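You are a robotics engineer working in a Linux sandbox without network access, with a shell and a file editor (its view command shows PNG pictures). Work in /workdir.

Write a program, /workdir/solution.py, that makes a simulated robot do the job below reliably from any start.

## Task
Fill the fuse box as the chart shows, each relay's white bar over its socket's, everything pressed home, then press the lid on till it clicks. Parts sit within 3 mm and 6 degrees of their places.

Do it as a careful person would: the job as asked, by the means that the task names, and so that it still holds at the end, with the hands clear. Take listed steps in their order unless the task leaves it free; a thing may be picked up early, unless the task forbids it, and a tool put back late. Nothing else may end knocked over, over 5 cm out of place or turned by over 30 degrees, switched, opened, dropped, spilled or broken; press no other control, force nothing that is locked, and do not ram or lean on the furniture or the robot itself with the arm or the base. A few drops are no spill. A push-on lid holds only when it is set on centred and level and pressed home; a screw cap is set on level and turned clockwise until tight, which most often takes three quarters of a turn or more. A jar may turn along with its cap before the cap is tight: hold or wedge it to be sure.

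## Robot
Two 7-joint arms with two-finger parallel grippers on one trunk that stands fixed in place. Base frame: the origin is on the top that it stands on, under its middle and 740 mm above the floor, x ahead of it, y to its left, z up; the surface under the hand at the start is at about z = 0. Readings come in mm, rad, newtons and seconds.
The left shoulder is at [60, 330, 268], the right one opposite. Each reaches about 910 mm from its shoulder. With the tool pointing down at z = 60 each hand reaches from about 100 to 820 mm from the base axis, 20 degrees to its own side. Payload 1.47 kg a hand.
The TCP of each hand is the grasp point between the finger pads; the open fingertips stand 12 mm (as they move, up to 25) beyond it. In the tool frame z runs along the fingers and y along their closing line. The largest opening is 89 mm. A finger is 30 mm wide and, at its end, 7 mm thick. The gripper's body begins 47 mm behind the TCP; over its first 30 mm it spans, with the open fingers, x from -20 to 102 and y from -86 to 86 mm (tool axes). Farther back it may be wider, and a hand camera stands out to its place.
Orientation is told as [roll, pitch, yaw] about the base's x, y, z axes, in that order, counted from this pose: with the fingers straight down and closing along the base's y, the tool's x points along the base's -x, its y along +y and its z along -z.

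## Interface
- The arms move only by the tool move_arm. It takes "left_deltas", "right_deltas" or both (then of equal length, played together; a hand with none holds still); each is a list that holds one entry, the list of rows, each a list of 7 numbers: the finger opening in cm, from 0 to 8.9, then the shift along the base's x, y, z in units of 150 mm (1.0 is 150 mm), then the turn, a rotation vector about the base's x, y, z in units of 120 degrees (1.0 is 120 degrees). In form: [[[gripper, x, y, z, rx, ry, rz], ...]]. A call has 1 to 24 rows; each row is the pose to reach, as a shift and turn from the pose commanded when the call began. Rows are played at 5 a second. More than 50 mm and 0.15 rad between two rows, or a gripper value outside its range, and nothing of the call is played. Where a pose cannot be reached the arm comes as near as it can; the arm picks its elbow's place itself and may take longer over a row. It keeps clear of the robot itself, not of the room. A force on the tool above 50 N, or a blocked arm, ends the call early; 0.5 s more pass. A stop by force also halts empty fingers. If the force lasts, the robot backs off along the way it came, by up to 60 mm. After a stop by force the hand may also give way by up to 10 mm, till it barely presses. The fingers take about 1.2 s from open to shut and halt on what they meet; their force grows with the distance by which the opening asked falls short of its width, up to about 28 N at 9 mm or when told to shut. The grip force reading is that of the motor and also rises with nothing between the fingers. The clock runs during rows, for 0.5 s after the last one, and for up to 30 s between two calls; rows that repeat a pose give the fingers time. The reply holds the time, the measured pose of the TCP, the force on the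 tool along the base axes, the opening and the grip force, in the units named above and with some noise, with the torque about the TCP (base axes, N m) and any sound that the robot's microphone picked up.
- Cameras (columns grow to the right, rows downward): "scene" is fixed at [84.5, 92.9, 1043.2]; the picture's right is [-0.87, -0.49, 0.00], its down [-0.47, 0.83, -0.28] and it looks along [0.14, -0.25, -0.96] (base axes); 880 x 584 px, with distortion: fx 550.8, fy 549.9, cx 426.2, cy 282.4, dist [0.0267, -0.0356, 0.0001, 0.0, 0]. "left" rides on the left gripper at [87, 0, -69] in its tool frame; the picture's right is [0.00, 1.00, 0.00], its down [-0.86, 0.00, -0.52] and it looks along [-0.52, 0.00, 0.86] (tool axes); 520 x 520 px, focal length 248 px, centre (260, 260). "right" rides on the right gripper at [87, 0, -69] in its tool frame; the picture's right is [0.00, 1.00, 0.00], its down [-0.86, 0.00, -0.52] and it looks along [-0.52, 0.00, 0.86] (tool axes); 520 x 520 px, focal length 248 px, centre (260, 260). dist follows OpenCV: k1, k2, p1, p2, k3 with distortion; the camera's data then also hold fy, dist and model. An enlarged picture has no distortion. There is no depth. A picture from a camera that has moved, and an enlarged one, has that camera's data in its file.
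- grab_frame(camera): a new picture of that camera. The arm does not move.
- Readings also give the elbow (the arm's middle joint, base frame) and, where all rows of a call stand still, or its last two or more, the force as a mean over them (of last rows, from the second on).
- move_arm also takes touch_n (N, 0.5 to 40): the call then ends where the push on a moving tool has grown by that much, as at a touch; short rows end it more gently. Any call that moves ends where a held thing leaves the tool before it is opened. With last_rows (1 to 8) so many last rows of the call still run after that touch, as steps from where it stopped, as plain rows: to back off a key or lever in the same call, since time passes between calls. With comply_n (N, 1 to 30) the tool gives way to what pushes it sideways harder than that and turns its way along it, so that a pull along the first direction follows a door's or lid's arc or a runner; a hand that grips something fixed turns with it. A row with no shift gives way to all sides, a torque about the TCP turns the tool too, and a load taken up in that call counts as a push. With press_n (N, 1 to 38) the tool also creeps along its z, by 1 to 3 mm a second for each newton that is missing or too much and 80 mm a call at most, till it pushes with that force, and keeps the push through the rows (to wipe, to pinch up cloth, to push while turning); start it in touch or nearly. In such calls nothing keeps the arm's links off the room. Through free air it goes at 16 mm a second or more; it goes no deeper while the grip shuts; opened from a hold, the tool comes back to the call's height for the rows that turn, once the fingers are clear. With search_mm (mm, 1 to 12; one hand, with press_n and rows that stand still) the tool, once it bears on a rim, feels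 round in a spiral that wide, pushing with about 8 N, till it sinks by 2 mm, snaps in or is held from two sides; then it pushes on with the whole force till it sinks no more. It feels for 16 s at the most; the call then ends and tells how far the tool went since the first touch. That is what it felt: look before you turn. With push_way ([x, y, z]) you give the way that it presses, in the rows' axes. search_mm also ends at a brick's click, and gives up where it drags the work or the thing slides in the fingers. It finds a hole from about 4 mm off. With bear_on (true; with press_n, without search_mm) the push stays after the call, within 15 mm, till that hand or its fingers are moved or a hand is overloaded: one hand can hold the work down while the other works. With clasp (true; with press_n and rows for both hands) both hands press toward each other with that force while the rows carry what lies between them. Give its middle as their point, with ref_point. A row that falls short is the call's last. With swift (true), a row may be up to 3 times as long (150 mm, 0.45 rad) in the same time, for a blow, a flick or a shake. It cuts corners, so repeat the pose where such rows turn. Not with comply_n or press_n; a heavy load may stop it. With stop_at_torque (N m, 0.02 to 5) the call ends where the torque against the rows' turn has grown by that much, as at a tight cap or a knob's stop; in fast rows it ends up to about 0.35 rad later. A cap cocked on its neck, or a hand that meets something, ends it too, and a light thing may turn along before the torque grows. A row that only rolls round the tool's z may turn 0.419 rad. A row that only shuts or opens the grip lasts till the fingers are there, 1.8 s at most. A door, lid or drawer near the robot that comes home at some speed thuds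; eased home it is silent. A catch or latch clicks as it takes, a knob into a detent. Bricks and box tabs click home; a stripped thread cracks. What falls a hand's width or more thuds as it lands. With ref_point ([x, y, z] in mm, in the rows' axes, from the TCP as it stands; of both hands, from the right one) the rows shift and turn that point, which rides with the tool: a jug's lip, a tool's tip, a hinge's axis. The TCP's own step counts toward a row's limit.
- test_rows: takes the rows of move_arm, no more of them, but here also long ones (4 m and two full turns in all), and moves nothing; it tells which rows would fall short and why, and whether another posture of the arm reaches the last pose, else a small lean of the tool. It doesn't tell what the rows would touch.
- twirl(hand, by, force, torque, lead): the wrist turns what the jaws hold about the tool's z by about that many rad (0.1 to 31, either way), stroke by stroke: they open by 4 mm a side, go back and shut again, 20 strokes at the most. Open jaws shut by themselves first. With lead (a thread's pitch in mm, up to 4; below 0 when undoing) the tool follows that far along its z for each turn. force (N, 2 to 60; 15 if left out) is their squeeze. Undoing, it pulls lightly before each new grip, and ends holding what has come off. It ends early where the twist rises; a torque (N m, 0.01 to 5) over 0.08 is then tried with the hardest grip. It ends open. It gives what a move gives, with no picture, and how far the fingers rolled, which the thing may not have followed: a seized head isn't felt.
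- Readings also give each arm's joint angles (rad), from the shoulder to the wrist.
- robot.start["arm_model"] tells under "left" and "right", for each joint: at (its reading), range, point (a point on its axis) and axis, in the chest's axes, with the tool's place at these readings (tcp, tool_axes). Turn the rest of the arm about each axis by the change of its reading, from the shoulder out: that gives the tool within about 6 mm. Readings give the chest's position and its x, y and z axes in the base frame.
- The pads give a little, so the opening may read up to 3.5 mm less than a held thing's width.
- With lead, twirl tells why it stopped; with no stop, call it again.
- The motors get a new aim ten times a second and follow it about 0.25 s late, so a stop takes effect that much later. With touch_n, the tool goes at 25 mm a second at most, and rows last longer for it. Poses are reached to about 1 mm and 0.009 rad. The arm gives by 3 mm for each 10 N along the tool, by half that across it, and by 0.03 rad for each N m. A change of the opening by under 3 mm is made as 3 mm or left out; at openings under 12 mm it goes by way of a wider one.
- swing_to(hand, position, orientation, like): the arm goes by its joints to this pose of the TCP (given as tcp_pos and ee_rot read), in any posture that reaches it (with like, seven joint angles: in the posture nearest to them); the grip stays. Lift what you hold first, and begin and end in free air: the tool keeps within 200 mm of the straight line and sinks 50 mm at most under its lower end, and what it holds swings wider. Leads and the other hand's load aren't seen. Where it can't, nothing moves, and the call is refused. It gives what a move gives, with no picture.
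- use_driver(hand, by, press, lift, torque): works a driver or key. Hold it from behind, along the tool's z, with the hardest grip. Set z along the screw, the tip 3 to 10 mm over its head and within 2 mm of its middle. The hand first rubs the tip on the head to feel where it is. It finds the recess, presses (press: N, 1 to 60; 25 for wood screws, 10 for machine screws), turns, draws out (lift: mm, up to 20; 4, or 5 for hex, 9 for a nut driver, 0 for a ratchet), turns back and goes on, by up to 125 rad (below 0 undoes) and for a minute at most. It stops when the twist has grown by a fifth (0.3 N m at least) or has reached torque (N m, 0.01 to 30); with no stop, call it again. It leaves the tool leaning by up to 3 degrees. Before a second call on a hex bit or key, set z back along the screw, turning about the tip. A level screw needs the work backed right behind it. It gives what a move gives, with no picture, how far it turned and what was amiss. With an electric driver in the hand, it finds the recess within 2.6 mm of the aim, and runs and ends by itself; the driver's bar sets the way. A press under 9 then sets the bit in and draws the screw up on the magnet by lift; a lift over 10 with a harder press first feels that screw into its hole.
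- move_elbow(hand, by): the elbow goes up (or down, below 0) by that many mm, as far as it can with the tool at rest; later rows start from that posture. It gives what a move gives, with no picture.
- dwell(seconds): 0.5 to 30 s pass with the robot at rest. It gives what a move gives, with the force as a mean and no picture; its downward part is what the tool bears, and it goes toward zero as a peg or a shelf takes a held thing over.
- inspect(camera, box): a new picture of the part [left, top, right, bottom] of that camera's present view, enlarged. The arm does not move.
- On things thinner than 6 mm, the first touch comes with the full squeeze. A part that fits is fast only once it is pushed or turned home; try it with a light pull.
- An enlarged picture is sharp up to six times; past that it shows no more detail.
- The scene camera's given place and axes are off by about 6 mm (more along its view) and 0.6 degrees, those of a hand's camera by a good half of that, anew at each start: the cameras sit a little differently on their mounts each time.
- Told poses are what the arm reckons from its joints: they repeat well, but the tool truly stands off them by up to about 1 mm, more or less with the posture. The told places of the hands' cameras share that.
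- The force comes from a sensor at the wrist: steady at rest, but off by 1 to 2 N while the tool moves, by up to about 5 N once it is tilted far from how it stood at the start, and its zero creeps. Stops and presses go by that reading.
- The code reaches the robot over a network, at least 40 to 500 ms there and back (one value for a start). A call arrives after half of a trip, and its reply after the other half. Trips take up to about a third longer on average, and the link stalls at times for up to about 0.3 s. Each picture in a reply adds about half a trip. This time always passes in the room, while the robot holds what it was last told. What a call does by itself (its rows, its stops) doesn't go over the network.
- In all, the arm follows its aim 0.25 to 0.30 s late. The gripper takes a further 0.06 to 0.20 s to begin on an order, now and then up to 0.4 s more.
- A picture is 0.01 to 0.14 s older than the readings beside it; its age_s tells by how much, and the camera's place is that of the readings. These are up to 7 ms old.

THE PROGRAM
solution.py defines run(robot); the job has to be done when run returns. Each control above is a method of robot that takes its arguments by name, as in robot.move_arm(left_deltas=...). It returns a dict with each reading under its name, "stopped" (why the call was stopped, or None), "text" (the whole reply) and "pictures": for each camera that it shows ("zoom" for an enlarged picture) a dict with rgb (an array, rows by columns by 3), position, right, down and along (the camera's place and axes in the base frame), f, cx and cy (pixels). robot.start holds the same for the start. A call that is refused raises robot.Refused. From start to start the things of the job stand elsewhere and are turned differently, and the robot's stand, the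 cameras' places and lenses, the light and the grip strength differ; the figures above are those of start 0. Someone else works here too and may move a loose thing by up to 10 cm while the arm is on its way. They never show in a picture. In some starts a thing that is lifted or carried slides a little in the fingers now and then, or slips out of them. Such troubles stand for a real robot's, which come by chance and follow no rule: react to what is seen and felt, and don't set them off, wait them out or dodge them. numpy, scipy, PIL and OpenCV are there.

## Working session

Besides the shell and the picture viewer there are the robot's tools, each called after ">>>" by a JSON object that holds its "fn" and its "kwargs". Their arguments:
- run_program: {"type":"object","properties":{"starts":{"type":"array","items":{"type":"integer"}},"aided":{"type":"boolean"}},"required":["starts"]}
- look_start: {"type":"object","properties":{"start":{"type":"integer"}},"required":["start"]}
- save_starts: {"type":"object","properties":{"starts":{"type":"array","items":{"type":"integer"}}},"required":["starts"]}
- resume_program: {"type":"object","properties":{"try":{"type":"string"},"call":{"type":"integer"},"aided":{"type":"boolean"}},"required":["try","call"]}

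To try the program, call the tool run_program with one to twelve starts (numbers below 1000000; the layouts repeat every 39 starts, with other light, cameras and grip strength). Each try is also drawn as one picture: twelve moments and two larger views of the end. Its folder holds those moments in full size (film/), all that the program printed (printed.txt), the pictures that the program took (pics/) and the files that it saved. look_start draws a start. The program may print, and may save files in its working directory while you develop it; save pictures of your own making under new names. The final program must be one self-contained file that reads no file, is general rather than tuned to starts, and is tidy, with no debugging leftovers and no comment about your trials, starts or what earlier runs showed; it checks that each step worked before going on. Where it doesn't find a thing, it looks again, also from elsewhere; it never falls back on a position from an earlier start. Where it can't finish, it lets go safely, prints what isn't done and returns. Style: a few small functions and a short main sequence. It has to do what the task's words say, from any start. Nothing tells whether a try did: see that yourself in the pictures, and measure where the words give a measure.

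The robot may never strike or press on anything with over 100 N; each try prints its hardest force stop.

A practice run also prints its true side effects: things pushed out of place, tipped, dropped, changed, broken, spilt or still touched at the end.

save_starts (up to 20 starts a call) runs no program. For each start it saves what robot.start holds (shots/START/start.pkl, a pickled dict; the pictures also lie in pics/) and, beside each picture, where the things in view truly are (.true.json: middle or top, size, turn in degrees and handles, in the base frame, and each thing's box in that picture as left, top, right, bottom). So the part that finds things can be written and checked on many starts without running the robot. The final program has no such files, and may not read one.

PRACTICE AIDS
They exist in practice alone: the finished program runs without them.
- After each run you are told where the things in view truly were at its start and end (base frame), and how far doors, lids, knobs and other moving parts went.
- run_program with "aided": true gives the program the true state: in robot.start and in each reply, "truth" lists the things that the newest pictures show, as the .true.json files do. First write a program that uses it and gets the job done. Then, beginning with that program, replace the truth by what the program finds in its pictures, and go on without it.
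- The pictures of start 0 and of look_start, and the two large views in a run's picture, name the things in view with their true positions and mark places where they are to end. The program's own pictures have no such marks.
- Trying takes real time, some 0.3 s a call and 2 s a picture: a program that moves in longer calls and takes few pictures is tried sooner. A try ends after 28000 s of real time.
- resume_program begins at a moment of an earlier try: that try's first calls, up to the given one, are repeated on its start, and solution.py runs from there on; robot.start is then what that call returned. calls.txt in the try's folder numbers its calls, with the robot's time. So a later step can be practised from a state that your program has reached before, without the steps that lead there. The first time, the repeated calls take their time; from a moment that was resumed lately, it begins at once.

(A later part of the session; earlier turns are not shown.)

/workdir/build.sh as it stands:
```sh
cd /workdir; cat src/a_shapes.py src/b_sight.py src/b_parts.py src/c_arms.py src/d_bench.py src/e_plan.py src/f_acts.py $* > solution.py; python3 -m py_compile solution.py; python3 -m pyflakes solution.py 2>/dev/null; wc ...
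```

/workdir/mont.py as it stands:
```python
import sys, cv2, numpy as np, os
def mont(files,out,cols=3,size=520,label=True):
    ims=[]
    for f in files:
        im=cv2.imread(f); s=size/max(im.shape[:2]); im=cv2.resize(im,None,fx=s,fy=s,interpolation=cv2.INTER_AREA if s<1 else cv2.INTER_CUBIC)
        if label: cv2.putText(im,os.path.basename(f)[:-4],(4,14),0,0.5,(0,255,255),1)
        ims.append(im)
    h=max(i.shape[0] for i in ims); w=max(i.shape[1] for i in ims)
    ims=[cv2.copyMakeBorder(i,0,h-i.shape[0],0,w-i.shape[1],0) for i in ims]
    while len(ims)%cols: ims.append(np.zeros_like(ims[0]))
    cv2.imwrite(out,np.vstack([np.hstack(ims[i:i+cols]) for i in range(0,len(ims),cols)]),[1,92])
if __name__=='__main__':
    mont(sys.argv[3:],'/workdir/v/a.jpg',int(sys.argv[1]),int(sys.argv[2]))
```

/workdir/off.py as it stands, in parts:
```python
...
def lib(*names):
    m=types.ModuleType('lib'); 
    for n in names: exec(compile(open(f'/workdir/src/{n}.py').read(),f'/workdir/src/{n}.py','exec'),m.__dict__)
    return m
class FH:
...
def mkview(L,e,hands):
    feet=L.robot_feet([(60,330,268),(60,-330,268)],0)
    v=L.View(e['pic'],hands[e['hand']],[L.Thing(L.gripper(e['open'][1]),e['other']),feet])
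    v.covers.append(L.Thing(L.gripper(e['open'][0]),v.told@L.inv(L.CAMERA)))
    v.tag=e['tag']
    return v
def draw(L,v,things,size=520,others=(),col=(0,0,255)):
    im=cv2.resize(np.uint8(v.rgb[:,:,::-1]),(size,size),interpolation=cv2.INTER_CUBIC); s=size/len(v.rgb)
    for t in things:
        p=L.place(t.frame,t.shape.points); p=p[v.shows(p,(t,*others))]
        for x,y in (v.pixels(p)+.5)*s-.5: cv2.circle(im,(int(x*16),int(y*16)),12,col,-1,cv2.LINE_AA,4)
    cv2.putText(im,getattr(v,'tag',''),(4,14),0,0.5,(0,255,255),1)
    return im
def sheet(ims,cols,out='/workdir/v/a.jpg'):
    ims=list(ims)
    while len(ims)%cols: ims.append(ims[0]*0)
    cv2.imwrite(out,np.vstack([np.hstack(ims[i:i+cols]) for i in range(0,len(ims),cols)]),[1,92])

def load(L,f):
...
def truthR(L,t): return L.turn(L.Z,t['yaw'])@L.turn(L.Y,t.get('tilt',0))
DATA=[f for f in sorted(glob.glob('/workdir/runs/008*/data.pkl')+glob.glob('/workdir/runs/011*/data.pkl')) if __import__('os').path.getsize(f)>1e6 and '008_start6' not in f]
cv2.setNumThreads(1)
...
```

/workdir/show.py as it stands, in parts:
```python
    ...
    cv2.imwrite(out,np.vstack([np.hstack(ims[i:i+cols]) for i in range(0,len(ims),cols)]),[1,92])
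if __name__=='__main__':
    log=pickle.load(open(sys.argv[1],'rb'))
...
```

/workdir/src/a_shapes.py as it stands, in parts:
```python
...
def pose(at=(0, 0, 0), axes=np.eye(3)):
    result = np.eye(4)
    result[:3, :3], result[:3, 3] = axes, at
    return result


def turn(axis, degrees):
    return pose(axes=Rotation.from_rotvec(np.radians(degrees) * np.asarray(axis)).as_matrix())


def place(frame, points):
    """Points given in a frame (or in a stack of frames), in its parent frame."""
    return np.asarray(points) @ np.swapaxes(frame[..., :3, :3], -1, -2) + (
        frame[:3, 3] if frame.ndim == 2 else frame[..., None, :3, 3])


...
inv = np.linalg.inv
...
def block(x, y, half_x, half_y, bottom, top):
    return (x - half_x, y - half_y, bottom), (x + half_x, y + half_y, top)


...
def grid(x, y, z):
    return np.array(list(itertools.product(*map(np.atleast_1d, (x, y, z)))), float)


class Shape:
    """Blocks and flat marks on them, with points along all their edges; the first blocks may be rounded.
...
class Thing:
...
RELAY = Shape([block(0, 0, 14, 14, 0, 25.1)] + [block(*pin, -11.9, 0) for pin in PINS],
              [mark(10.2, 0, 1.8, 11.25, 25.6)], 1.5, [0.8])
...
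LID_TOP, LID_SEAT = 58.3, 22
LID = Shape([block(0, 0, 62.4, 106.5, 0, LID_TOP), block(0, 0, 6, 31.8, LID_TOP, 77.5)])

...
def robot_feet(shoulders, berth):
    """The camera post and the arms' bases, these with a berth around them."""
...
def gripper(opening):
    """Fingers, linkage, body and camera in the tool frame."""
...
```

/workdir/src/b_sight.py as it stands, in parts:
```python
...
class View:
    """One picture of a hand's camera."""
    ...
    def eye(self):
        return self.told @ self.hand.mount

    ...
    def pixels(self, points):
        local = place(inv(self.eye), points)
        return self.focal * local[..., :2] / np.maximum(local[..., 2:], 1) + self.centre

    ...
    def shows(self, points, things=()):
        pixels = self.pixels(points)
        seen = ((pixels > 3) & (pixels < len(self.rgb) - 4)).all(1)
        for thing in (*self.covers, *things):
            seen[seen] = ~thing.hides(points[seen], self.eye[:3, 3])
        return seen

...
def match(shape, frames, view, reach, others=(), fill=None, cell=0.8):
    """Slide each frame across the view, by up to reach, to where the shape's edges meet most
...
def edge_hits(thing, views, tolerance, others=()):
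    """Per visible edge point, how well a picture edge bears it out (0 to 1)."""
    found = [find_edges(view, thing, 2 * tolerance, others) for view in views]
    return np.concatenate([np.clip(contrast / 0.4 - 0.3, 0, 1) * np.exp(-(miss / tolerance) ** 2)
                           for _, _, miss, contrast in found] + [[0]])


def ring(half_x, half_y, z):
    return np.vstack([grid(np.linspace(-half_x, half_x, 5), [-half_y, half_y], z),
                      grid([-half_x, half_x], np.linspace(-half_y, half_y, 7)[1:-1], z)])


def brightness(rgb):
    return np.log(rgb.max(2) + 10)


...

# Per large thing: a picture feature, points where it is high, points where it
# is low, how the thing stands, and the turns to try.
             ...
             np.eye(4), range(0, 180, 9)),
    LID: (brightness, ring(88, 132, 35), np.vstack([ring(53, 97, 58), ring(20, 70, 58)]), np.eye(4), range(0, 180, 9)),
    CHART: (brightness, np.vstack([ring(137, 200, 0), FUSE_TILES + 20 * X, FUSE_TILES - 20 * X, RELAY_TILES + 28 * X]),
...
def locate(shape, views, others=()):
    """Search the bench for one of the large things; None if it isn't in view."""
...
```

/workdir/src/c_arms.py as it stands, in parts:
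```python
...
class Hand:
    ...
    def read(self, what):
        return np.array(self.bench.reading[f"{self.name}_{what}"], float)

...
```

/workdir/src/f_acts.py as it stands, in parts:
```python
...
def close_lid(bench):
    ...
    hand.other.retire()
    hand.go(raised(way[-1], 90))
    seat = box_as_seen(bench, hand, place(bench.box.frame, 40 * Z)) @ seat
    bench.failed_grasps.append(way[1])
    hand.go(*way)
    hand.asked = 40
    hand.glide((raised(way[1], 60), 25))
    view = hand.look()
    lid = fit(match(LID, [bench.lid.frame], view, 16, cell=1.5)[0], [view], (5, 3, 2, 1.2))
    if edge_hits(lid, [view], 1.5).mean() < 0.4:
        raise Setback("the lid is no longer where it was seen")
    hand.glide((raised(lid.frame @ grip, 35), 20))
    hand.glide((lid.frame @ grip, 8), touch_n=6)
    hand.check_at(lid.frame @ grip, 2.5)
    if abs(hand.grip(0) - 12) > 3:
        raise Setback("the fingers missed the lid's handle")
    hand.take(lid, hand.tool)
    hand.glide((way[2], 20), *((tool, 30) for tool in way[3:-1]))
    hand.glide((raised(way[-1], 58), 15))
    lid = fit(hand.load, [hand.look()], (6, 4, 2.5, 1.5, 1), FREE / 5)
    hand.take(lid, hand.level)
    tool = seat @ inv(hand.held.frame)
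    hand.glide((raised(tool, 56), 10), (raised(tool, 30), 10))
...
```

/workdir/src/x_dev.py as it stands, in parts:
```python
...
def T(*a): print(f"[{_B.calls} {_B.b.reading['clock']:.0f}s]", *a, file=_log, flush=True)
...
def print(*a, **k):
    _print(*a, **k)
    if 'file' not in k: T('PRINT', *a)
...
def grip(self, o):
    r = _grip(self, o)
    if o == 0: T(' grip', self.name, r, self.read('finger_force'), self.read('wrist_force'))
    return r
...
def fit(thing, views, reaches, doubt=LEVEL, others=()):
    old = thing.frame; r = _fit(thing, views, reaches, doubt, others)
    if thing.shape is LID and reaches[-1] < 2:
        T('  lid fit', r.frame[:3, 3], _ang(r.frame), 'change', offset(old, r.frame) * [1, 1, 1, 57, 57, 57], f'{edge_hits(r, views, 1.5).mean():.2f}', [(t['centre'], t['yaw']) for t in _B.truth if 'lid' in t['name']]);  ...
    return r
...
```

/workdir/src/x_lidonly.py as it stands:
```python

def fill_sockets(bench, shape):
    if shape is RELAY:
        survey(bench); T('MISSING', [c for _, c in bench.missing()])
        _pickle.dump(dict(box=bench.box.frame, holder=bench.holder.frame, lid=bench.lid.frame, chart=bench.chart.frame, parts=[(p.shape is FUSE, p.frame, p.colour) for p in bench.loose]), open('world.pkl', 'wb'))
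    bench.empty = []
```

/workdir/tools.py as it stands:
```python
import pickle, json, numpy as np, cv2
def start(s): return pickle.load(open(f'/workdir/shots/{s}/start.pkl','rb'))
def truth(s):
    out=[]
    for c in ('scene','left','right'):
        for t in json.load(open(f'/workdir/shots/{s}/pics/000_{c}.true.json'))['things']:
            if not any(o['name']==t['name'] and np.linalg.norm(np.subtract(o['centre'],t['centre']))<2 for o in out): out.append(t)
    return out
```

View /workdir/v/a.jpg

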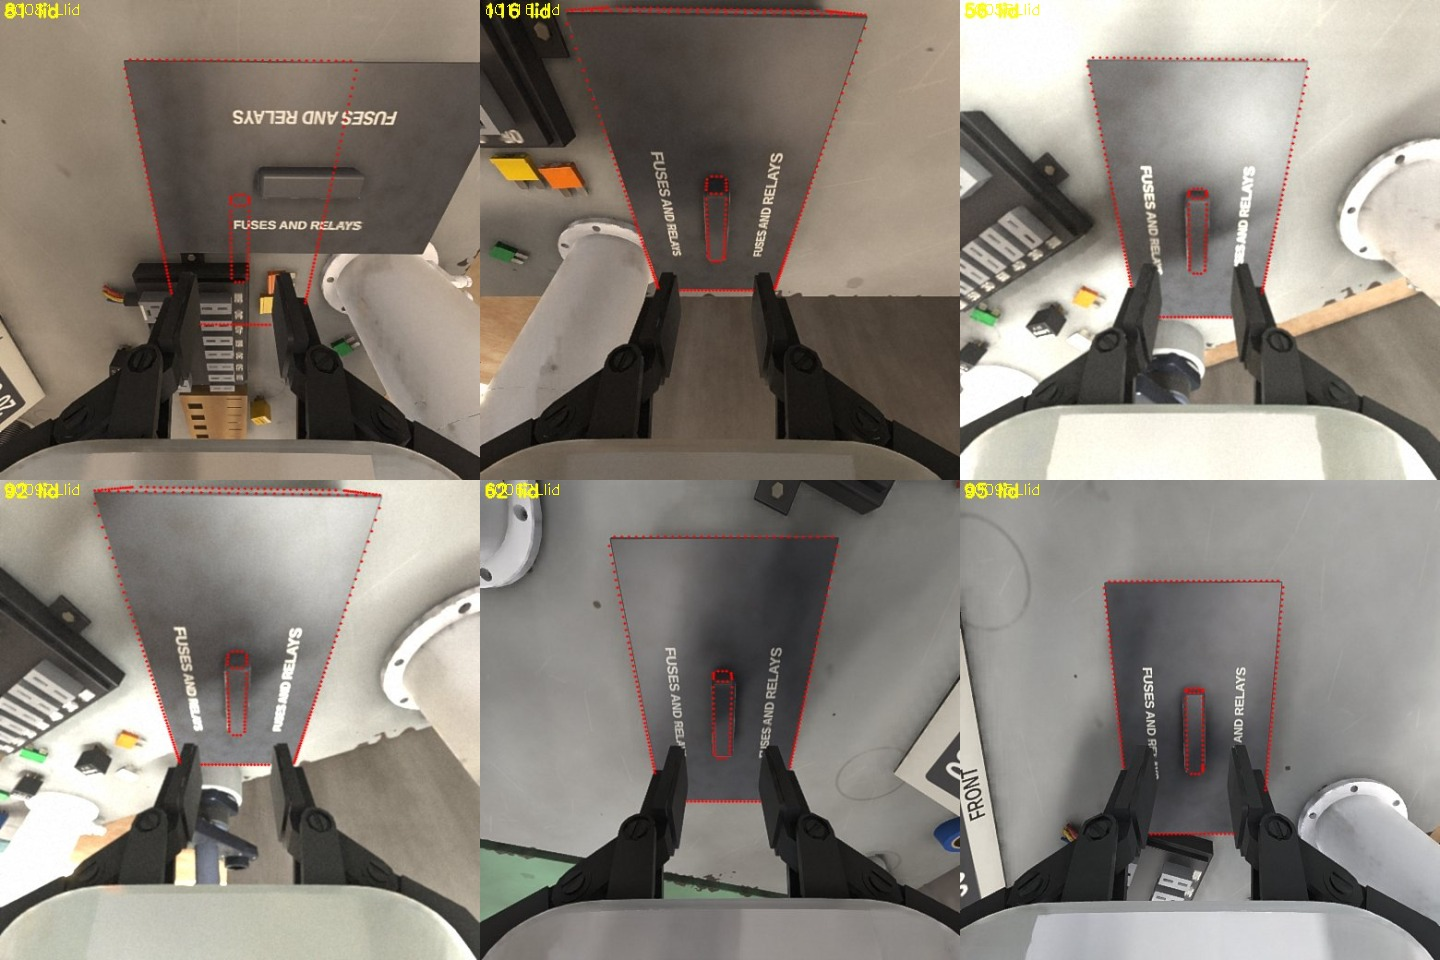

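```bash
cd /workdir && ls runs/013_start0/pics | head -8; ls runs/013_start0/pics | wc -l; cat runs/013_start0/pics/$(ls runs/013_start0/pics | grep json | sed -n 5p) | head -c 900; echo; ls runs/013_start0 | grep -v "^o0\|^k0"; cat t9.py; python3 -c "
import tools
for t in tools.truth(0): print(t)
" | cut -c1-250 | head -20
```

```text
000_left.json
000_left.png
000_right.json
000_right.png
000_scene.json
000_scene.png
004_left.json
004_left.png
144
{"position": [225.6, -259.7, 463.7], "right": [-0.0004, 1.0, -0.0018], "down": [0.9658, 0.0008, 0.2593], "along": [0.2593, -0.0016, -0.9658], "f": 247.5, "cx": 260.0, "cy": 260.0, "age_s": 0.029}
calls.txt
film
film.png
pics
printed.txt
solution.py
trace.txt
world.pkl
from off import *
L=lib('a_shapes','b_sight')
for f in sorted(glob.glob(sys.argv[1])):
    d=pickle.load(open(f,'rb'))
    if not d['log']: continue
    H={n:FH(n) for n in ('left','right')}
    V=[mkview(L,e,H) for e in d['log'][:3]]
    t=time.time(); box=L.locate(L.BOX,V[:2]); hol=L.locate(L.HOLDER,V[:2],[box]); lid=L.locate(L.LID,V[:2],[box,hol]); ch=L.locate(L.CHART,V[2:],[box])
    T={t['name']:t for t in d['truth']}
    print(f[5:-9],[x and round(float(x.quality),2) for x in (box,hol,lid,ch)],'box',d['boxes'] and (box.frame-d['boxes']['left'])[:2,3],'lid',lid and 'fuse box lid' in T and lid.frame[:2,3]-T['fuse box lid']['centre'][:2],round(time.time()-t,1))
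{'name': 'yellow blade fuse', 'centre': [177.0, -285.0, 4.0], 'size': [9.0, 29.0, 34.0], 'yaw': 180.0, 'tilt': 87, 'foot_top_z': [-1.0, 9.0], 'box': [472, 238, 493, 257]}
{'name': 'red blade fuse', 'centre': [37.0, 176.0, 4.0], 'size': [9.0, 29.0, 34.0], 'yaw': -69.0, 'tilt': 87, 'foot_top_z': [-1.0, 9.0], 'box': [421, 492, 440, 514]}
{'name': 'green blade fuse', 'centre': [294.0, -102.0, 5.0], 'size': [9.0, 29.0, 34.0], 'yaw': -119.0, 'tilt': 75, 'foot_top_z': [-4.0, 14.0], 'box': [375, 287, 396, 307]}
{'name': 'blue blade fuse', 'centre': [406.0, -48.0, 4.0], 'size': [9.0, 29.0, 34.0], 'yaw': 124.0, 'tilt': 87, 'foot_top_z': [-1.0, 9.0], 'box': [313, 286, 329, 303]}
{'name': 'orange blade fuse', 'centre': [169.0, -321.0, 4.0], 'size': [9.0, 29.0, 34.0], 'yaw': 4.0, 'tilt': 87, 'foot_top_z': [-1.0, 9.0], 'box': [484, 225, 505, 244]}
{'name': 'green blade fuse', 'centre': [63.0, -196.0, 4.0], 'size': [9.0, 29.0, 34.0], 'yaw': 41.0, 'tilt': 87, 'foot_top_z': [-1.0, 9.0], 'box': [503, 306, 524, 323]}
{'name': 'white blade fuse', 'centre': [440.0, 71.0, 4.0], 'size': [9.0, 29.0, 34.0], 'yaw': 102.0, 'tilt': 87, 'foot_top_z': [-1.0, 9.0], 'box': [261, 329, 281, 350]}
{'name': 'lamp relay', 'centre': [85.0, 47.0, 19.0], 'size': [28.0, 28.0, 37.0], 'yaw': -91.0, 'tilt': 0, 'foot_top_z': [0.0, 37.0], 'box': [432, 411, 453, 433]}
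{'name': 'flasher relay', 'centre': [184.0, -32.0, 19.0], 'size': [28.0, 28.0, 37.0], 'yaw': 118.0, 'tilt': 0, 'foot_top_z': [0.0, 37.0], 'box': [408, 347, 424, 365]}
{'name': 'lamp relay', 'centre': [389.0, -182.0, 19.0], 'size': [28.0, 28.0, 37.0], 'yaw': 73.0, 'tilt': 0, 'foot_top_z': [0.0, 37.0], 'box': [353, 227, 374, 250]}
{'name': 'horn relay', 'centre': [454.0, -45.0, 19.0], 'size': [28.0, 28.0, 37.0], 'yaw': -89.0, 'tilt': 0, 'foot_top_z': [0.0, 37.0], 'box': [285, 270, 308, 292]}
{'name': 'fuse box lid', 'centre': [174.0, -462.0, 39.0], 'size': [213.0, 125.0, 78.0], 'yaw': 179.0, 'tilt': 0, 'foot_top_z': [0.0, 78.0], 'box': [465, 118, 592, 199]}
{'name': 'fuse chart', 'centre': [639.0, -270.0, 133.0], 'size': [420.0, 193.0, 265.0], 'yaw': -99.0, 'tilt': 0, 'foot_top_z': [0.0, 265.0], 'box': [125, 17, 383, 241]}
{'name': 'black wire spool', 'centre': [715.0, 90.0, 35.0], 'size': [96.0, 96.0, 70.0], 'yaw': 90.0, 'tilt': 0, 'foot_top_z': [0.0, 70.0], 'box': [105, 249, 137, 287]}
{'name': 'insulating tape', 'centre': [710.0, -600.0, 10.0], 'size': [62.0, 62.0, 19.0], 'yaw': -90.0, 'tilt': 0, 'foot_top_z': [0.0, 19.0], 'box': [330, 7, 353, 22]}
```

```bash
cd /workdir && python3 - <<'E'
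import re
s=open('src/a_shapes.py').read()
s=s.replace("LID = Shape([block(0, 0, 62.4, 106.5, 0, LID_TOP), block(0, 0, 6, 31.8, LID_TOP, 77.5)])","LID = Shape([block(0, 0, 62.4, 106.5, 0, LID_TOP), block(0, 0, 8, 33, LID_TOP, 78)], radii=[0, 3])")
open('src/a_shapes.py','w').write(s)
E
cat > t15.py <<'E'
from off import *
import json,re,tools
L=lib('a_shapes','b_sight')
def views():
    for r in sorted(glob.glob('runs/008*')+glob.glob('runs/011*')+glob.glob('runs/012*')+glob.glob('runs/013*')):
        s=int(r.split('start')[1]); T={t['name']:t for t in tools.truth(s)}
        if 'fuse box lid' not in T: continue
        t=T['fuse box lid']; true=L.pose([*t['centre'][:2],0])@L.turn(L.Z,t['yaw']-90); n=0
        for f in sorted(glob.glob(r+'/pics/*_left.json')+glob.glob(r+'/pics/*_right.json')):
            j=json.load(open(f))
            if abs(j['f']-248)>8 or '000_' in f: continue
            j['rgb']=cv2.imread(f[:-4]+'png')[:,:,::-1]
            v=L.View(j,FH('x'),[L.robot_feet([(60,330,268),(60,-330,268)],0)]); v.covers.append(L.Thing(L.gripper(89),v.told@L.inv(L.CAMERA))); v.tag=f[5:-5].replace('start','').replace('/pics','')
            seen=v.shows(L.place(true,L.ring(62,106,58))).mean()
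            if seen>0.75 and v.told[2,3]>230 and n<5: n+=1; yield v,true,seen
if __name__=='__main__':
    bad=[];t0=time.time();n=0
    for v,true,seen in views():
        lid=L.locate(L.LID,[v]); n+=1
        ref=L.fit(L.Thing(L.LID,true),[v],(9,6,4)); h=L.edge_hits(ref,[v],3).mean()
        if lid is None: print(v.tag,'none',f'seen {seen:.2f} ref {h:.2f}'); bad.append(draw(L,v,[ref])); continue
        e=np.linalg.norm((lid.frame-ref.frame)[:2,3]); a=np.degrees(np.arccos(min(1,abs(lid.frame[:3,0]@ref.frame[:3,0])))); g=L.edge_hits(lid,[v],3).mean()
        if e>5 or a>3: print(v.tag,f'WRONG {e:.0f} {a:.0f} {g:.2f} seen {seen:.2f} ref {h:.2f}'); bad.append(draw(L,v,[lid]))
        elif g<0.6: print(v.tag,f'weak {g:.2f}')
    print(n,len(bad),(time.time()-t0)/n)
    if bad: sheet(bad[:6],3)
E
python3 t15.py
```

```text
008_6/006_right WRONG 340 79 0.49 seen 0.95 ref 0.82
008_7/006_right WRONG 280 6 0.60 seen 1.00 ref 0.90
011_37/006_right WRONG 256 87 0.51 seen 1.00 ref 0.85
011_37/038_right WRONG 278 89 0.58 seen 1.00 ref 0.79
011_6/006_right WRONG 337 67 0.56 seen 0.90 ref 0.84
013_0/041_right WRONG 252 89 0.55 seen 1.00 ref 0.95
013_0/097_right WRONG 213 87 0.45 seen 1.00 ref 0.88
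013_0/112_right WRONG 148 67 0.34 seen 0.90 ref 0.86
013_0/126_right WRONG 208 83 0.49 seen 1.00 ref 0.87
013_17/082_left WRONG 209 57 0.57 seen 1.00 ref 0.70
013_17/095_left WRONG 281 23 0.43 seen 1.00 ref 0.74
013_29/073_right WRONG 97 4 0.40 seen 1.00 ref 0.93
013_29/087_right WRONG 325 8 0.47 seen 1.00 ref 0.79
013_29/096_right WRONG 286 1 0.38 seen 1.00 ref 0.82
013_8/087_left WRONG 196 69 0.56 seen 1.00 ref 0.86
013_8/100_left WRONG 213 75 0.65 seen 1.00 ref 0.87
43 16 0.7726337078005768
```

```bash
cd /workdir && python3 - <<'E'
s=open('src/b_sight.py').read()
s=s.replace('''# Per large thing: a picture feature''','''def roughness(rgb):
    slopes = np.linalg.norm(np.gradient(cv2.GaussianBlur(brightness(rgb), (0, 0), 1)), axis=0)
    return 8 * cv2.GaussianBlur(np.minimum(cv2.dilate(slopes, np.ones((5, 5))), 0.05), (0, 0), 1.5)


# Per large thing: a picture feature''')
s=s.replace('''LID: (brightness, ring(88, 132, 35), np.vstack([ring(53, 97, 58), ring(20, 70, 58)]), np.eye(4), range(0, 180, 9)),''',
'''LID: (roughness, np.vstack([ring(62, 106, 58), grid([-40, 40], np.arange(-40, 41, 16), 58)]),
          np.vstack([grid(np.arange(-44, 45, 22), [-88, -68, 68, 88], 58), ring(92, 136, 30)[::2]]), np.eye(4), range(0, 180, 6)),''')
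open('src/b_sight.py','w').write(s)
E
python3 t15.py
```

```text
013_17/082_left WRONG 6 0 0.71 seen 1.00 ref 0.70
43 1 0.8536946108174879
```

```bash
cd /workdir && python3 - <<'E'
s=open('src/f_acts.py').read()
s=s.replace('''    lid = fit(match(LID, [bench.lid.frame], view, 16, cell=1.5)[0], [view], (5, 3, 2, 1.2))
    if edge_hits(lid, [view], 1.5).mean() < 0.4:''','''    lid = fit(Thing(LID, bench.lid.frame), [view], (12, 8, 5, 3, 2, 1.2))
    if edge_hits(lid, [view], 2).mean() < 0.6:''')
s=s.replace("abs(hand.grip(0) - 12) > 3","abs(hand.grip(0) - 16) > 3")
open('src/f_acts.py','w').write(s)
s=open('src/x_lidonly.py').read()
s=s.replace("    if shape is RELAY:\n","    if False:\n")
open('src/x_lidonly.py','w').write(s)
E
sh build.sh src/x_dev.py src/x_lidonly.py
cat > t16.py <<'E'
from off import *
L=lib('a_shapes','b_sight')
for f in DATA:
    d,V,box,hol,lid,chart,T=load(L,f)
    for v in V: v.hand.mount=np.eye(4)
    b=L.locate(L.BOX,V[:2]); h=L.locate(L.HOLDER,V[:2],[b]); l=L.locate(L.LID,V[:2],[b,h]); c=L.locate(L.CHART,V[2:3],[b])
    print(f[14:-9],[x and round(float(L.edge_hits(x,vs,3,o).mean()),2) for x,vs,o in ((b,V[:2],[]),(h,V[:2],[b]),(l,V[:2],[b,h]),(c,V[2:3],[b]))], l and (l.frame-lid.frame)[:2,3])
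E
python3 t16.py
```

```text
1586 solution.pyTraceback (most recent call last):
  File "/workdir/t16.py", line 4, in <module>
    d,V,box,hol,lid,chart,T=load(L,f)
                            ~~~~^^^^^
  File "/workdir/off.py", line 31, in load
    V=[mkview(L,e,H) for e in d['log']]
       ~~~~~~^^^^^^^
  File "/workdir/off.py", line 12, in mkview
    v=L.View(e['pic'],hands[e['hand']],[L.Thing(L.gripper(e['open'][1]),e['other']),feet])
                                                ~~~~~~~~~^^^^^^^^^^^^^^
TypeError: unhashable type: 'numpy.ndarray'
```

>>> {"fn": "run_program", "kwargs": {"starts": [0,8,17,29], "aided": true}}

```text
start 0: the program ran to its end; ended at 110 s after 49 calls; force stops 0; side effects: none; picture: runs/014_start0/film.png
truly, at the start (base frame, mm): yellow blade fuse middle [177.0, -285.0, 4.0], turned 180.0 degrees; red blade fuse middle [37.0, 176.0, 4.0], turned -69.0 degrees; green blade fuse middle [294.0, -102.0, 5.0], turned -119.0 degrees; blue blade fuse middle [406.0, -48.0, 4.0], turned 124.0 degrees; orange blade fuse middle [169.0, -321.0, 4.0], turned 4.0 degrees; green blade fuse middle [63.0, -196.0, 4.0], turned 41.0 degrees; white blade fuse middle [440.0, 71.0, 4.0], turned 102.0 degrees; lamp relay middle [85.0, 47.0, 19.0], turned -91.0 degrees; flasher relay middle [184.0, -32.0, 19.0], turned 118.0 degrees; lamp relay middle [389.0, -182.0, 19.0], turned 73.0 degrees; horn relay middle [454.0, -45.0, 19.0], turned -89.0 degrees; fuse box lid middle [174.0, -462.0, 39.0], turned 179.0 degrees; fuse chart middle [639.0, -270.0, 133.0], turned -99.0 degrees; black wire spool middle [715.0, 90.0, 35.0], turned 90.0 degrees; insulating tape middle [710.0, -600.0, 10.0], turned -90.0 degrees
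truly, at the end (base frame, mm): yellow blade fuse middle [177.0, -285.0, 4.0], turned 180.0 degrees; red blade fuse middle [37.0, 176.0, 4.0], turned -69.0 degrees; green blade fuse middle [294.0, -102.0, 5.0], turned -119.0 degrees; blue blade fuse middle [406.0, -48.0, 4.0], turned 124.0 degrees; orange blade fuse middle [169.0, -321.0, 4.0], turned 4.0 degrees; green blade fuse middle [63.0, -196.0, 4.0], turned 41.0 degrees; white blade fuse middle [440.0, 71.0, 4.0], turned 102.0 degrees; lamp relay middle [85.0, 47.0, 19.0], turned -91.0 degrees; flasher relay middle [184.0, -32.0, 19.0], turned 118.0 degrees; lamp relay middle [389.0, -182.0, 19.0], turned 73.0 degrees; horn relay middle [454.0, -45.0, 19.0], turned -89.0 degrees; fuse box lid middle [272.0, -240.0, 61.0], turned -90.0 degrees; notebook middle [660.0, 680.0, 7.0], turned -102.0 degrees; torch middle [700.0, -760.0, 22.0], turned -40.0 degrees; insulating tape middle [710.0, -600.0, 10.0], turned -90.0 degrees
The box is filled and closed.
real 130 cpu 13

start 8: the program ran to its end; ended at 94 s after 46 calls; force stops 0; side effects: none; picture: runs/014_start8/film.png
truly, at the start (base frame, mm): yellow blade fuse middle [387.0, 81.0, 4.0], turned -135.0 degrees; red blade fuse middle [375.0, 214.0, 4.0], turned 65.0 degrees; green blade fuse middle [127.0, 154.0, 4.0], turned 1.0 degrees; blue blade fuse middle [110.0, 17.0, 4.0], turned -37.0 degrees; orange blade fuse middle [419.0, 428.0, 4.0], turned -147.0 degrees; green blade fuse middle [354.0, 256.0, 4.0], turned -21.0 degrees; white blade fuse middle [399.0, 301.0, 4.0], turned 56.0 degrees; lamp relay middle [133.0, 264.0, 19.0], turned 101.0 degrees; horn relay middle [389.0, 164.0, 19.0], turned 103.0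 degrees; fuse box lid middle [149.0, -152.0, 39.0], turned 165.0 degrees; insulating tape middle [710.0, -300.0, 10.0], turned -90.0 degrees; black wire spool middle [715.0, 390.0, 35.0], turned 90.0 degrees; yellow wire spool middle [735.0, 500.0, 35.0], turned 90.0 degrees; torch middle [700.0, -460.0, 22.0], turned -40.0 degrees; red wire spool middle [720.0, 610.0, 35.0], turned 90.0 degrees; fuse chart middle [526.0, 19.0, 133.0], turned -90.0 degrees
truly, at the end (base frame, mm): yellow blade fuse middle [387.0, 81.0, 4.0], turned -135.0 degrees; red blade fuse middle [375.0, 214.0, 4.0], turned 65.0 degrees; green blade fuse middle [127.0, 154.0, 4.0], turned 1.0 degrees; blue blade fuse middle [110.0, 17.0, 4.0], turned -37.0 degrees; orange blade fuse middle [419.0, 428.0, 4.0], turned -147.0 degrees; green blade fuse middle [354.0, 256.0, 4.0], turned -21.0 degrees; white blade fuse middle [399.0, 301.0, 4.0], turned 56.0 degrees; lamp relay middle [133.0, 264.0, 19.0], turned 101.0 degrees; flasher relay middle [169.0, 532.0, 19.0], turned 92.0 degrees; lamp relay middle [191.0, 471.0, 14.0], turned -35.0 degrees; horn relay middle [389.0, 164.0, 19.0], turned 103.0 degrees; fuse box lid middle [272.0, 60.0, 61.0], turned -90.0 degrees; red wire spool middle [720.0, 610.0, 35.0], turned 90.0 degrees
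The box is filled and closed.
real 118 cpu 14

start 17: the program ran to its end; ended at 99 s after 46 calls; force stops 0; side effects: none; picture: runs/014_start17/film.png
truly, at the start (base frame, mm): yellow blade fuse middle [407.0, 143.0, 4.0], turned 96.0 degrees; red blade fuse middle [363.0, 246.0, 4.0], turned -1.0 degrees; blue blade fuse middle [392.0, -63.0, 4.0], turned 153.0 degrees; orange blade fuse middle [133.0, 36.0, 4.0], turned 19.0 degrees; green blade fuse middle [188.0, 176.0, 4.0], turned 106.0 degrees; white blade fuse middle [81.0, 103.0, 4.0], turned 96.0 degrees; lamp relay middle [142.0, 91.0, 19.0], turned 75.0 degrees; flasher relay middle [398.0, 72.0, 19.0], turned -93.0 degrees; lamp relay middle [154.0, 252.0, 19.0], turned 7.0 degrees; fuse box lid middle [173.0, -157.0, 39.0], turned 148.0 degrees; fuse chart middle [595.0, 83.0, 133.0], turned -79.0 degrees; black wire spool middle [715.0, 390.0, 35.0], turned 90.0 degrees; yellow wire spool middle [735.0, 500.0, 35.0], turned 90.0 degrees; red wire spool middle [720.0, 610.0, 35.0], turned 90.0 degrees
truly, at the end (base frame, mm): yellow blade fuse middle [407.0, 143.0, 4.0], turned 96.0 degrees; red blade fuse middle [363.0, 246.0, 4.0], turned -1.0 degrees; green blade fuse middle [158.0, 375.0, 4.0], turned -173.0 degrees; blue blade fuse middle [392.0, -63.0, 4.0], turned 153.0 degrees; orange blade fuse middle [133.0, 36.0, 4.0], turned 19.0 degrees; green blade fuse middle [188.0, 176.0, 4.0], turned 106.0 degrees; white blade fuse middle [81.0, 103.0, 4.0], turned 96.0 degrees; lamp relay middle [142.0, 91.0, 19.0], turned 75.0 degrees; flasher relay middle [398.0, 72.0, 19.0], turned -93.0 degrees; lamp relay middle [154.0, 252.0, 19.0], turned 7.0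 degrees; fuse box lid middle [272.0, 60.0, 61.0], turned -90.0 degrees; red wire spool middle [720.0, 610.0, 35.0], turned 90.0 degrees
The box is filled and closed.
real 121 cpu 14

start 29: the program ran to its end; ended at 99 s after 55 calls; force stops 0; side effects: none; picture: runs/014_start29/film.png
truly, at the start (base frame, mm): yellow blade fuse middle [367.0, -163.0, 4.0], turned -93.0 degrees; red blade fuse middle [411.0, 195.0, 4.0], turned 172.0 degrees; green blade fuse middle [383.0, 12.0, 4.0], turned 56.0 degrees; blue blade fuse middle [111.0, -177.0, 4.0], turned -139.0 degrees; orange blade fuse middle [159.0, 82.0, 4.0], turned -8.0 degrees; green blade fuse middle [469.0, 88.0, 4.0], turned 156.0 degrees; lamp relay middle [163.0, -29.0, 14.0], turned 168.0 degrees; flasher relay middle [121.0, 180.0, 19.0], turned 141.0 degrees; lamp relay middle [298.0, -6.0, 19.0], turned -73.0 degrees; horn relay middle [412.0, -51.0, 19.0], turned 147.0 degrees; fuse box lid middle [286.0, -400.0, 39.0], turned -70.0 degrees; fuse chart middle [573.0, -211.0, 133.0], turned -76.0 degrees
truly, at the end (base frame, mm): yellow blade fuse middle [367.0, -163.0, 4.0], turned -93.0 degrees; red blade fuse middle [411.0, 195.0, 4.0], turned 172.0 degrees; green blade fuse middle [383.0, 12.0, 4.0], turned 56.0 degrees; blue blade fuse middle [111.0, -177.0, 4.0], turned -139.0 degrees; orange blade fuse middle [159.0, 82.0, 4.0], turned -8.0 degrees; green blade fuse middle [469.0, 88.0, 4.0], turned 156.0 degrees; lamp relay middle [163.0, -29.0, 14.0], turned 168.0 degrees; flasher relay middle [121.0, 180.0, 19.0], turned 141.0 degrees; lamp relay middle [298.0, -6.0, 19.0], turned -73.0 degrees; horn relay middle [412.0, -51.0, 19.0], turned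 147.0 degrees; fuse box lid middle [272.0, -140.0, 61.0], turned -90.0 degrees; torch middle [700.0, -660.0, 22.0], turned -40.0 degrees
Setback: the fingers missed the lid's handle
The box is filled and closed.
real 123 cpu 15
```

```bash
cd /workdir && for s in 0 8 17 29; do echo == $s; grep -vE "calib|chart" runs/014_start$s/trace.txt | cut -c1-210 | head -22; done; python3 mont.py 3 480 runs/014_start29/o*_lid.jpg runs/014_start0/o*_lid.jpg
```

```text
== 0
[31 65s] lid [ 174.4 -461.4   -0. ] [89.3 -0.   0. ] 0.9s
[33 73s]   box corr [ 0.  -0.   0.2] [-0.  0. -0.]
[36 80s]   lid fit [ 174.3 -461.3   -0. ] [89.4 -0.   0. ] change [-0.1  0.1 -0.   0.   0.   0.1] 0.83 [([174.0, -462.0, 39.0], 179.0)]
[38 82s]  move right {'touch_n': 6} [ 174.3 -461.8   84. ] F [0.1 0.  0. ] open 40.0  []
[39 86s]  grip right 16.0 27.9 [ 0.3 -0.3 -0.1]
[43 94s]   lid fit [ 273.4 -240.    79.1] [-179.8    0.5   -0.3] change [ 1.  -0.4 -1.1  0.  -0.3 -0.1] 0.92 [([273.0, -240.0, 119.0], -90.0)]
[45 96s]  move right {'touch_n': 6} [ 272.3 -239.7  107.9] F [-0.3  0.  -1.6] open 16.0 the force on the tool changed by as much []
[46 99s]  move right {'press_n': 32, 'push_way': [0, 0, -1]} [ 271.9 -239.6  106.1] F [-8.6 -5.  30.7] open 16.0  ['heard: snap']
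[49 110s] PRINT The box is filled and closed.
[49 110s] PRINT real 130 cpu 13
== 8
[27 56s] lid [ 148.4 -152.8   -0. ] [75.4  0.   0. ] 0.9s
[30 63s]   box corr [0.5 0.5 0.1] [-0.2  0.  -0. ]
[33 68s]   lid fit [ 147.9 -152.6   -0. ] [75.2  0.   0. ] change [-0.5  0.2 -0.   0.  -0.  -0.2] 0.88 [([149.0, -152.0, 39.0], 165.0)]
[35 69s]  move left {'touch_n': 6} [ 147.4 -153.4   84.2] F [0.  0.  0.3] open 40.1  []
[36 72s]  grip left 16.1 27.8 [-0.1  0.2  0.2]
[40 80s]   lid fit [270.1  59.7  78.5] [180.    0.2  -0. ] change [ 0.3  0.4 -1.1  0.   0.   0.1] 0.91 [([271.0, 60.0, 119.0], -90.0)]
[42 82s]  move left {'touch_n': 6} [272.2  58.8 107.5] F [0.1 0.2 0.4] open 16.1  []
[43 85s]  move left {'press_n': 32, 'push_way': [0, 0, -1]} [272.   58.5 105.5] F [-9.1 12.6 30.3] open 16.1  ['heard: snap']
[46 94s] PRINT The box is filled and closed.
[46 94s] PRINT real 118 cpu 14
== 17
[27 59s] lid [ 171.5 -157.2   -0. ] [57.9  0.   0. ] 0.9s
[30 67s]   box corr [ 0.5 -0.6 -0.3] [-0.1  0.  -0.1]
[33 72s]   lid fit [ 172.7 -157.4   -0. ] [57.9 -0.   0. ] change [ 1.2 -0.2 -0.   0.  -0.  -0. ] 0.72 [([173.0, -157.0, 39.0], 148.0)]
[35 73s]  move left {'touch_n': 6} [ 173.3 -157.3   84.5] F [-0.1  0.1 -0.1] open 40.1  []
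[36 77s]  grip left 16.0 27.8 [0.1 0.5 1.5]
[40 85s]   lid fit [270.1  58.6  77.1] [-179.9   -0.6   -0.2] change [-0.5 -0.6 -1.9  0.2  0.   0.1] 0.90 [([271.0, 60.0, 118.0], -90.0)]
[42 87s]  move left {'touch_n': 6} [272.   60.4 108. ] F [-0.9  1.   0. ] open 16.0 the force on the tool changed by as much []
[43 90s]  move left {'press_n': 32, 'push_way': [0, 0, -1]} [271.9  60.5 106.7] F [-10.3  14.4  30.8] open 16.0  ['heard: snap']
[46 99s] PRINT The box is filled and closed.
[46 99s] PRINT real 121 cpu 14
== 29
[27 56s] lid [ 286.1 -402.4   -0. ] [20.4 -0.   0. ] 0.8s
[29 58s]   box corr [ 0.1 -0.1  0.3] [0.  0.1 0. ]
[32 62s]   lid fit [ 286.7 -400.6   -0. ] [20.2 -0.   0. ] change [ 0.6  1.8 -0.   0.   0.  -0.2] 0.85 [([286.0, -400.0, 39.0], -70.0)]
[34 63s]  move right {'touch_n': 6} [ 286.1 -400.4   83.9] F [-0.3 -0.1  0. ] open 39.9  []
[35 66s]  grip right 0.0 21.5 [-0.4 -0.1 -0.1]
[35 66s] PRINT Setback: the fingers missed the lid's handle
[38 70s] lid [ 359.6 -393.6   -0. ] [16.1  0.  -0. ] 0.9s
[40 72s]   box corr [ 0.1 -0.2  0.1] [-0.   0.1  0.1]
[43 76s]   lid fit [ 360.4 -392.4   -0. ] [16.1  0.   0. ] change [ 0.9  1.2  0.   0.   0.  -0. ] 0.84 [([360.0, -391.0, 39.0], -74.0)]
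[45 77s]  move right {'touch_n': 6} [ 360.4 -391.7   85.1] F [-0.6  0.4  0.1] open 39.9  []
[46 80s]  grip right 15.8 27.5 [-0.1 -0.4 -0.2]
[49 86s]   lid fit [ 271.5 -140.8   77.9] [-0.7  0.4  0.2] change [-0.1 -0.6 -1.6 -0.2  0.3 -0.2] 0.91 [([271.0, -140.0, 118.0], -90.0)]
[51 87s]  move right {'touch_n': 6} [ 272.2 -139.6  108.7] F [-0.5 -0.3 -0.5] open 15.8  []
[52 90s]  move right {'press_n': 32, 'push_way': [0, 0, -1]} [ 272.4 -140.   107.2] F [-11.8 -10.   29.9] open 15.8  ['heard: snap']
[55 99s] PRINT The box is filled and closed.
[55 99s] PRINT real 123 cpu 15
```

View /workdir/v/a.jpg

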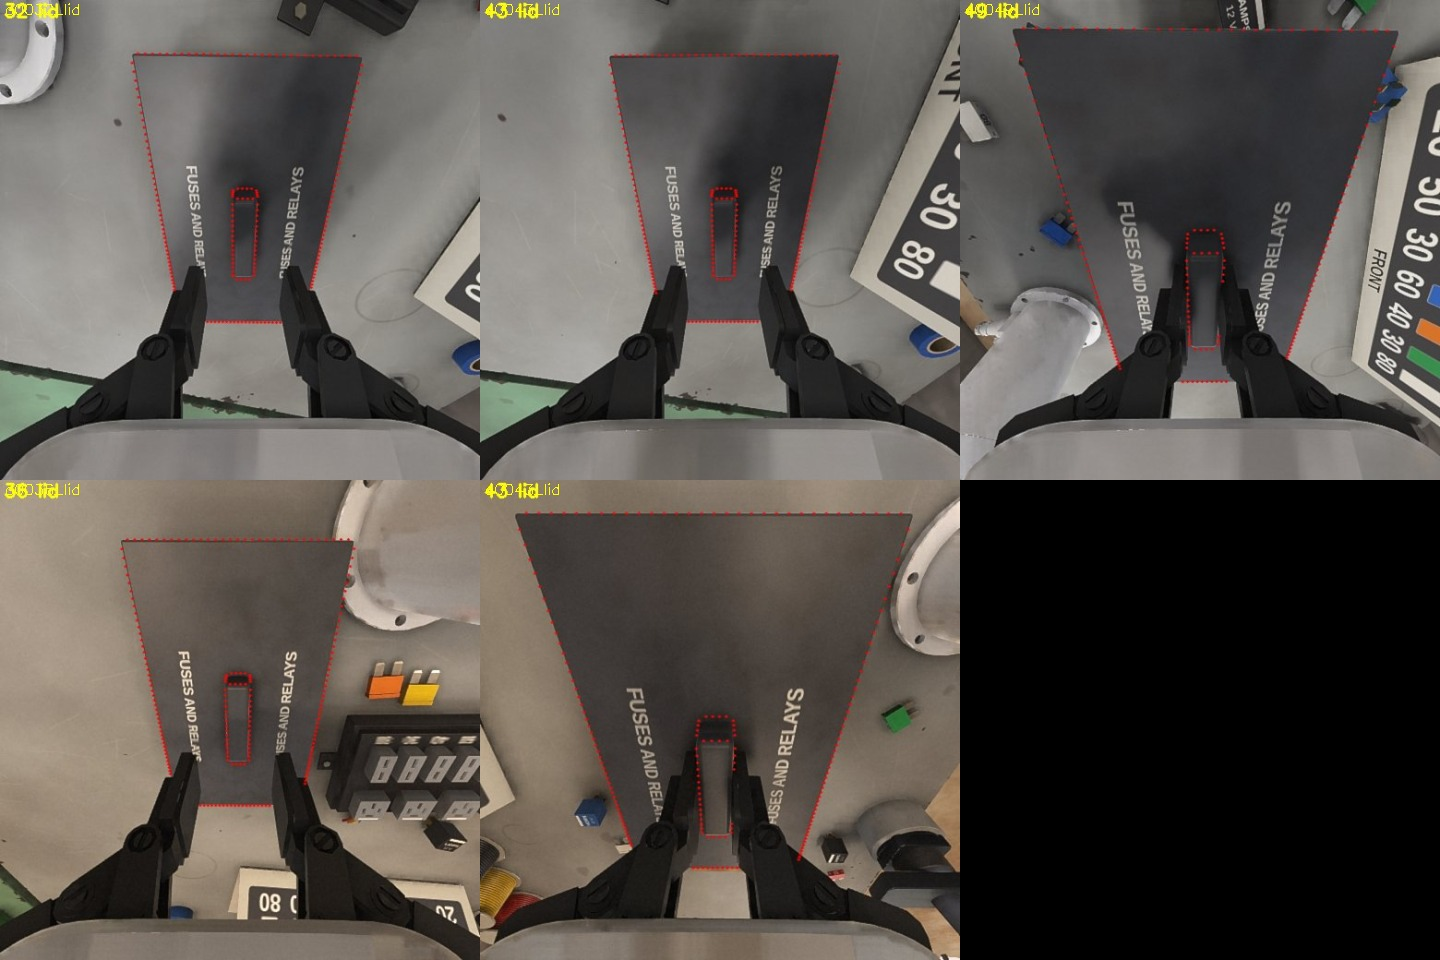

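```bash
cd /workdir && sed -i "s/L.gripper(e\['open'\]\[1\])/L.gripper(round(float(e['open'][1])))/; s/L.gripper(e\['open'\]\[0\])/L.gripper(round(float(e['open'][0])))/" off.py && python3 t16.py; cat > t17.py <<'E'
from off import *
import json
L=lib('a_shapes','b_sight')
ims=[];seen=[]
feet=L.robot_feet([(60,330,268),(60,-330,268)],0); feet.shape=L.Shape(list(zip(feet.shape.low,feet.shape.high))[4:8],spacing=5)
for f in sorted(glob.glob('runs/01[23]*/pics/*_left.json')+glob.glob('runs/01[23]*/pics/*_right.json')):
    j=json.load(open(f))
    if abs(j['f']-248)>8 or '000_' in f: continue
    j['rgb']=cv2.imread(f[:-4]+'png')[:,:,::-1]
    v=L.View(j,FH('x'),[]); v.covers.append(L.Thing(L.gripper(89),v.told@L.inv(L.CAMERA)))
    p=np.array([[60,30,110],[60,-30,110],[0,0,110]])
    e=v.told[:3,3]
    if v.shows(p).all() and np.linalg.norm(e-p[2])<330 and all(np.linalg.norm(e-s)>90 for s in seen):
        seen.append(e); im=draw(L,v,[feet],1040); c=v.pixels(p[2:])[0]*2
        ims.append(cv2.getRectSubPix(im,(480,480),tuple(map(float,c))))
print(len(ims)); sheet(ims[:6],3)
E
python3 t17.py
```

```text
2Traceback (most recent call last):
  File "/workdir/t16.py", line 4, in <module>
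    d,V,box,hol,lid,chart,T=load(L,f)
                            ~~~~^^^^^
  File "/workdir/off.py", line 32, in load
    import tools; st=tools.start(0); A=[L.Arm(st['arm_model'][n],L.pose(st['chest position'])) for n in ('left','right')]
                                        ^^^^^
AttributeError: module 'lib' has no attribute 'Arm'
```

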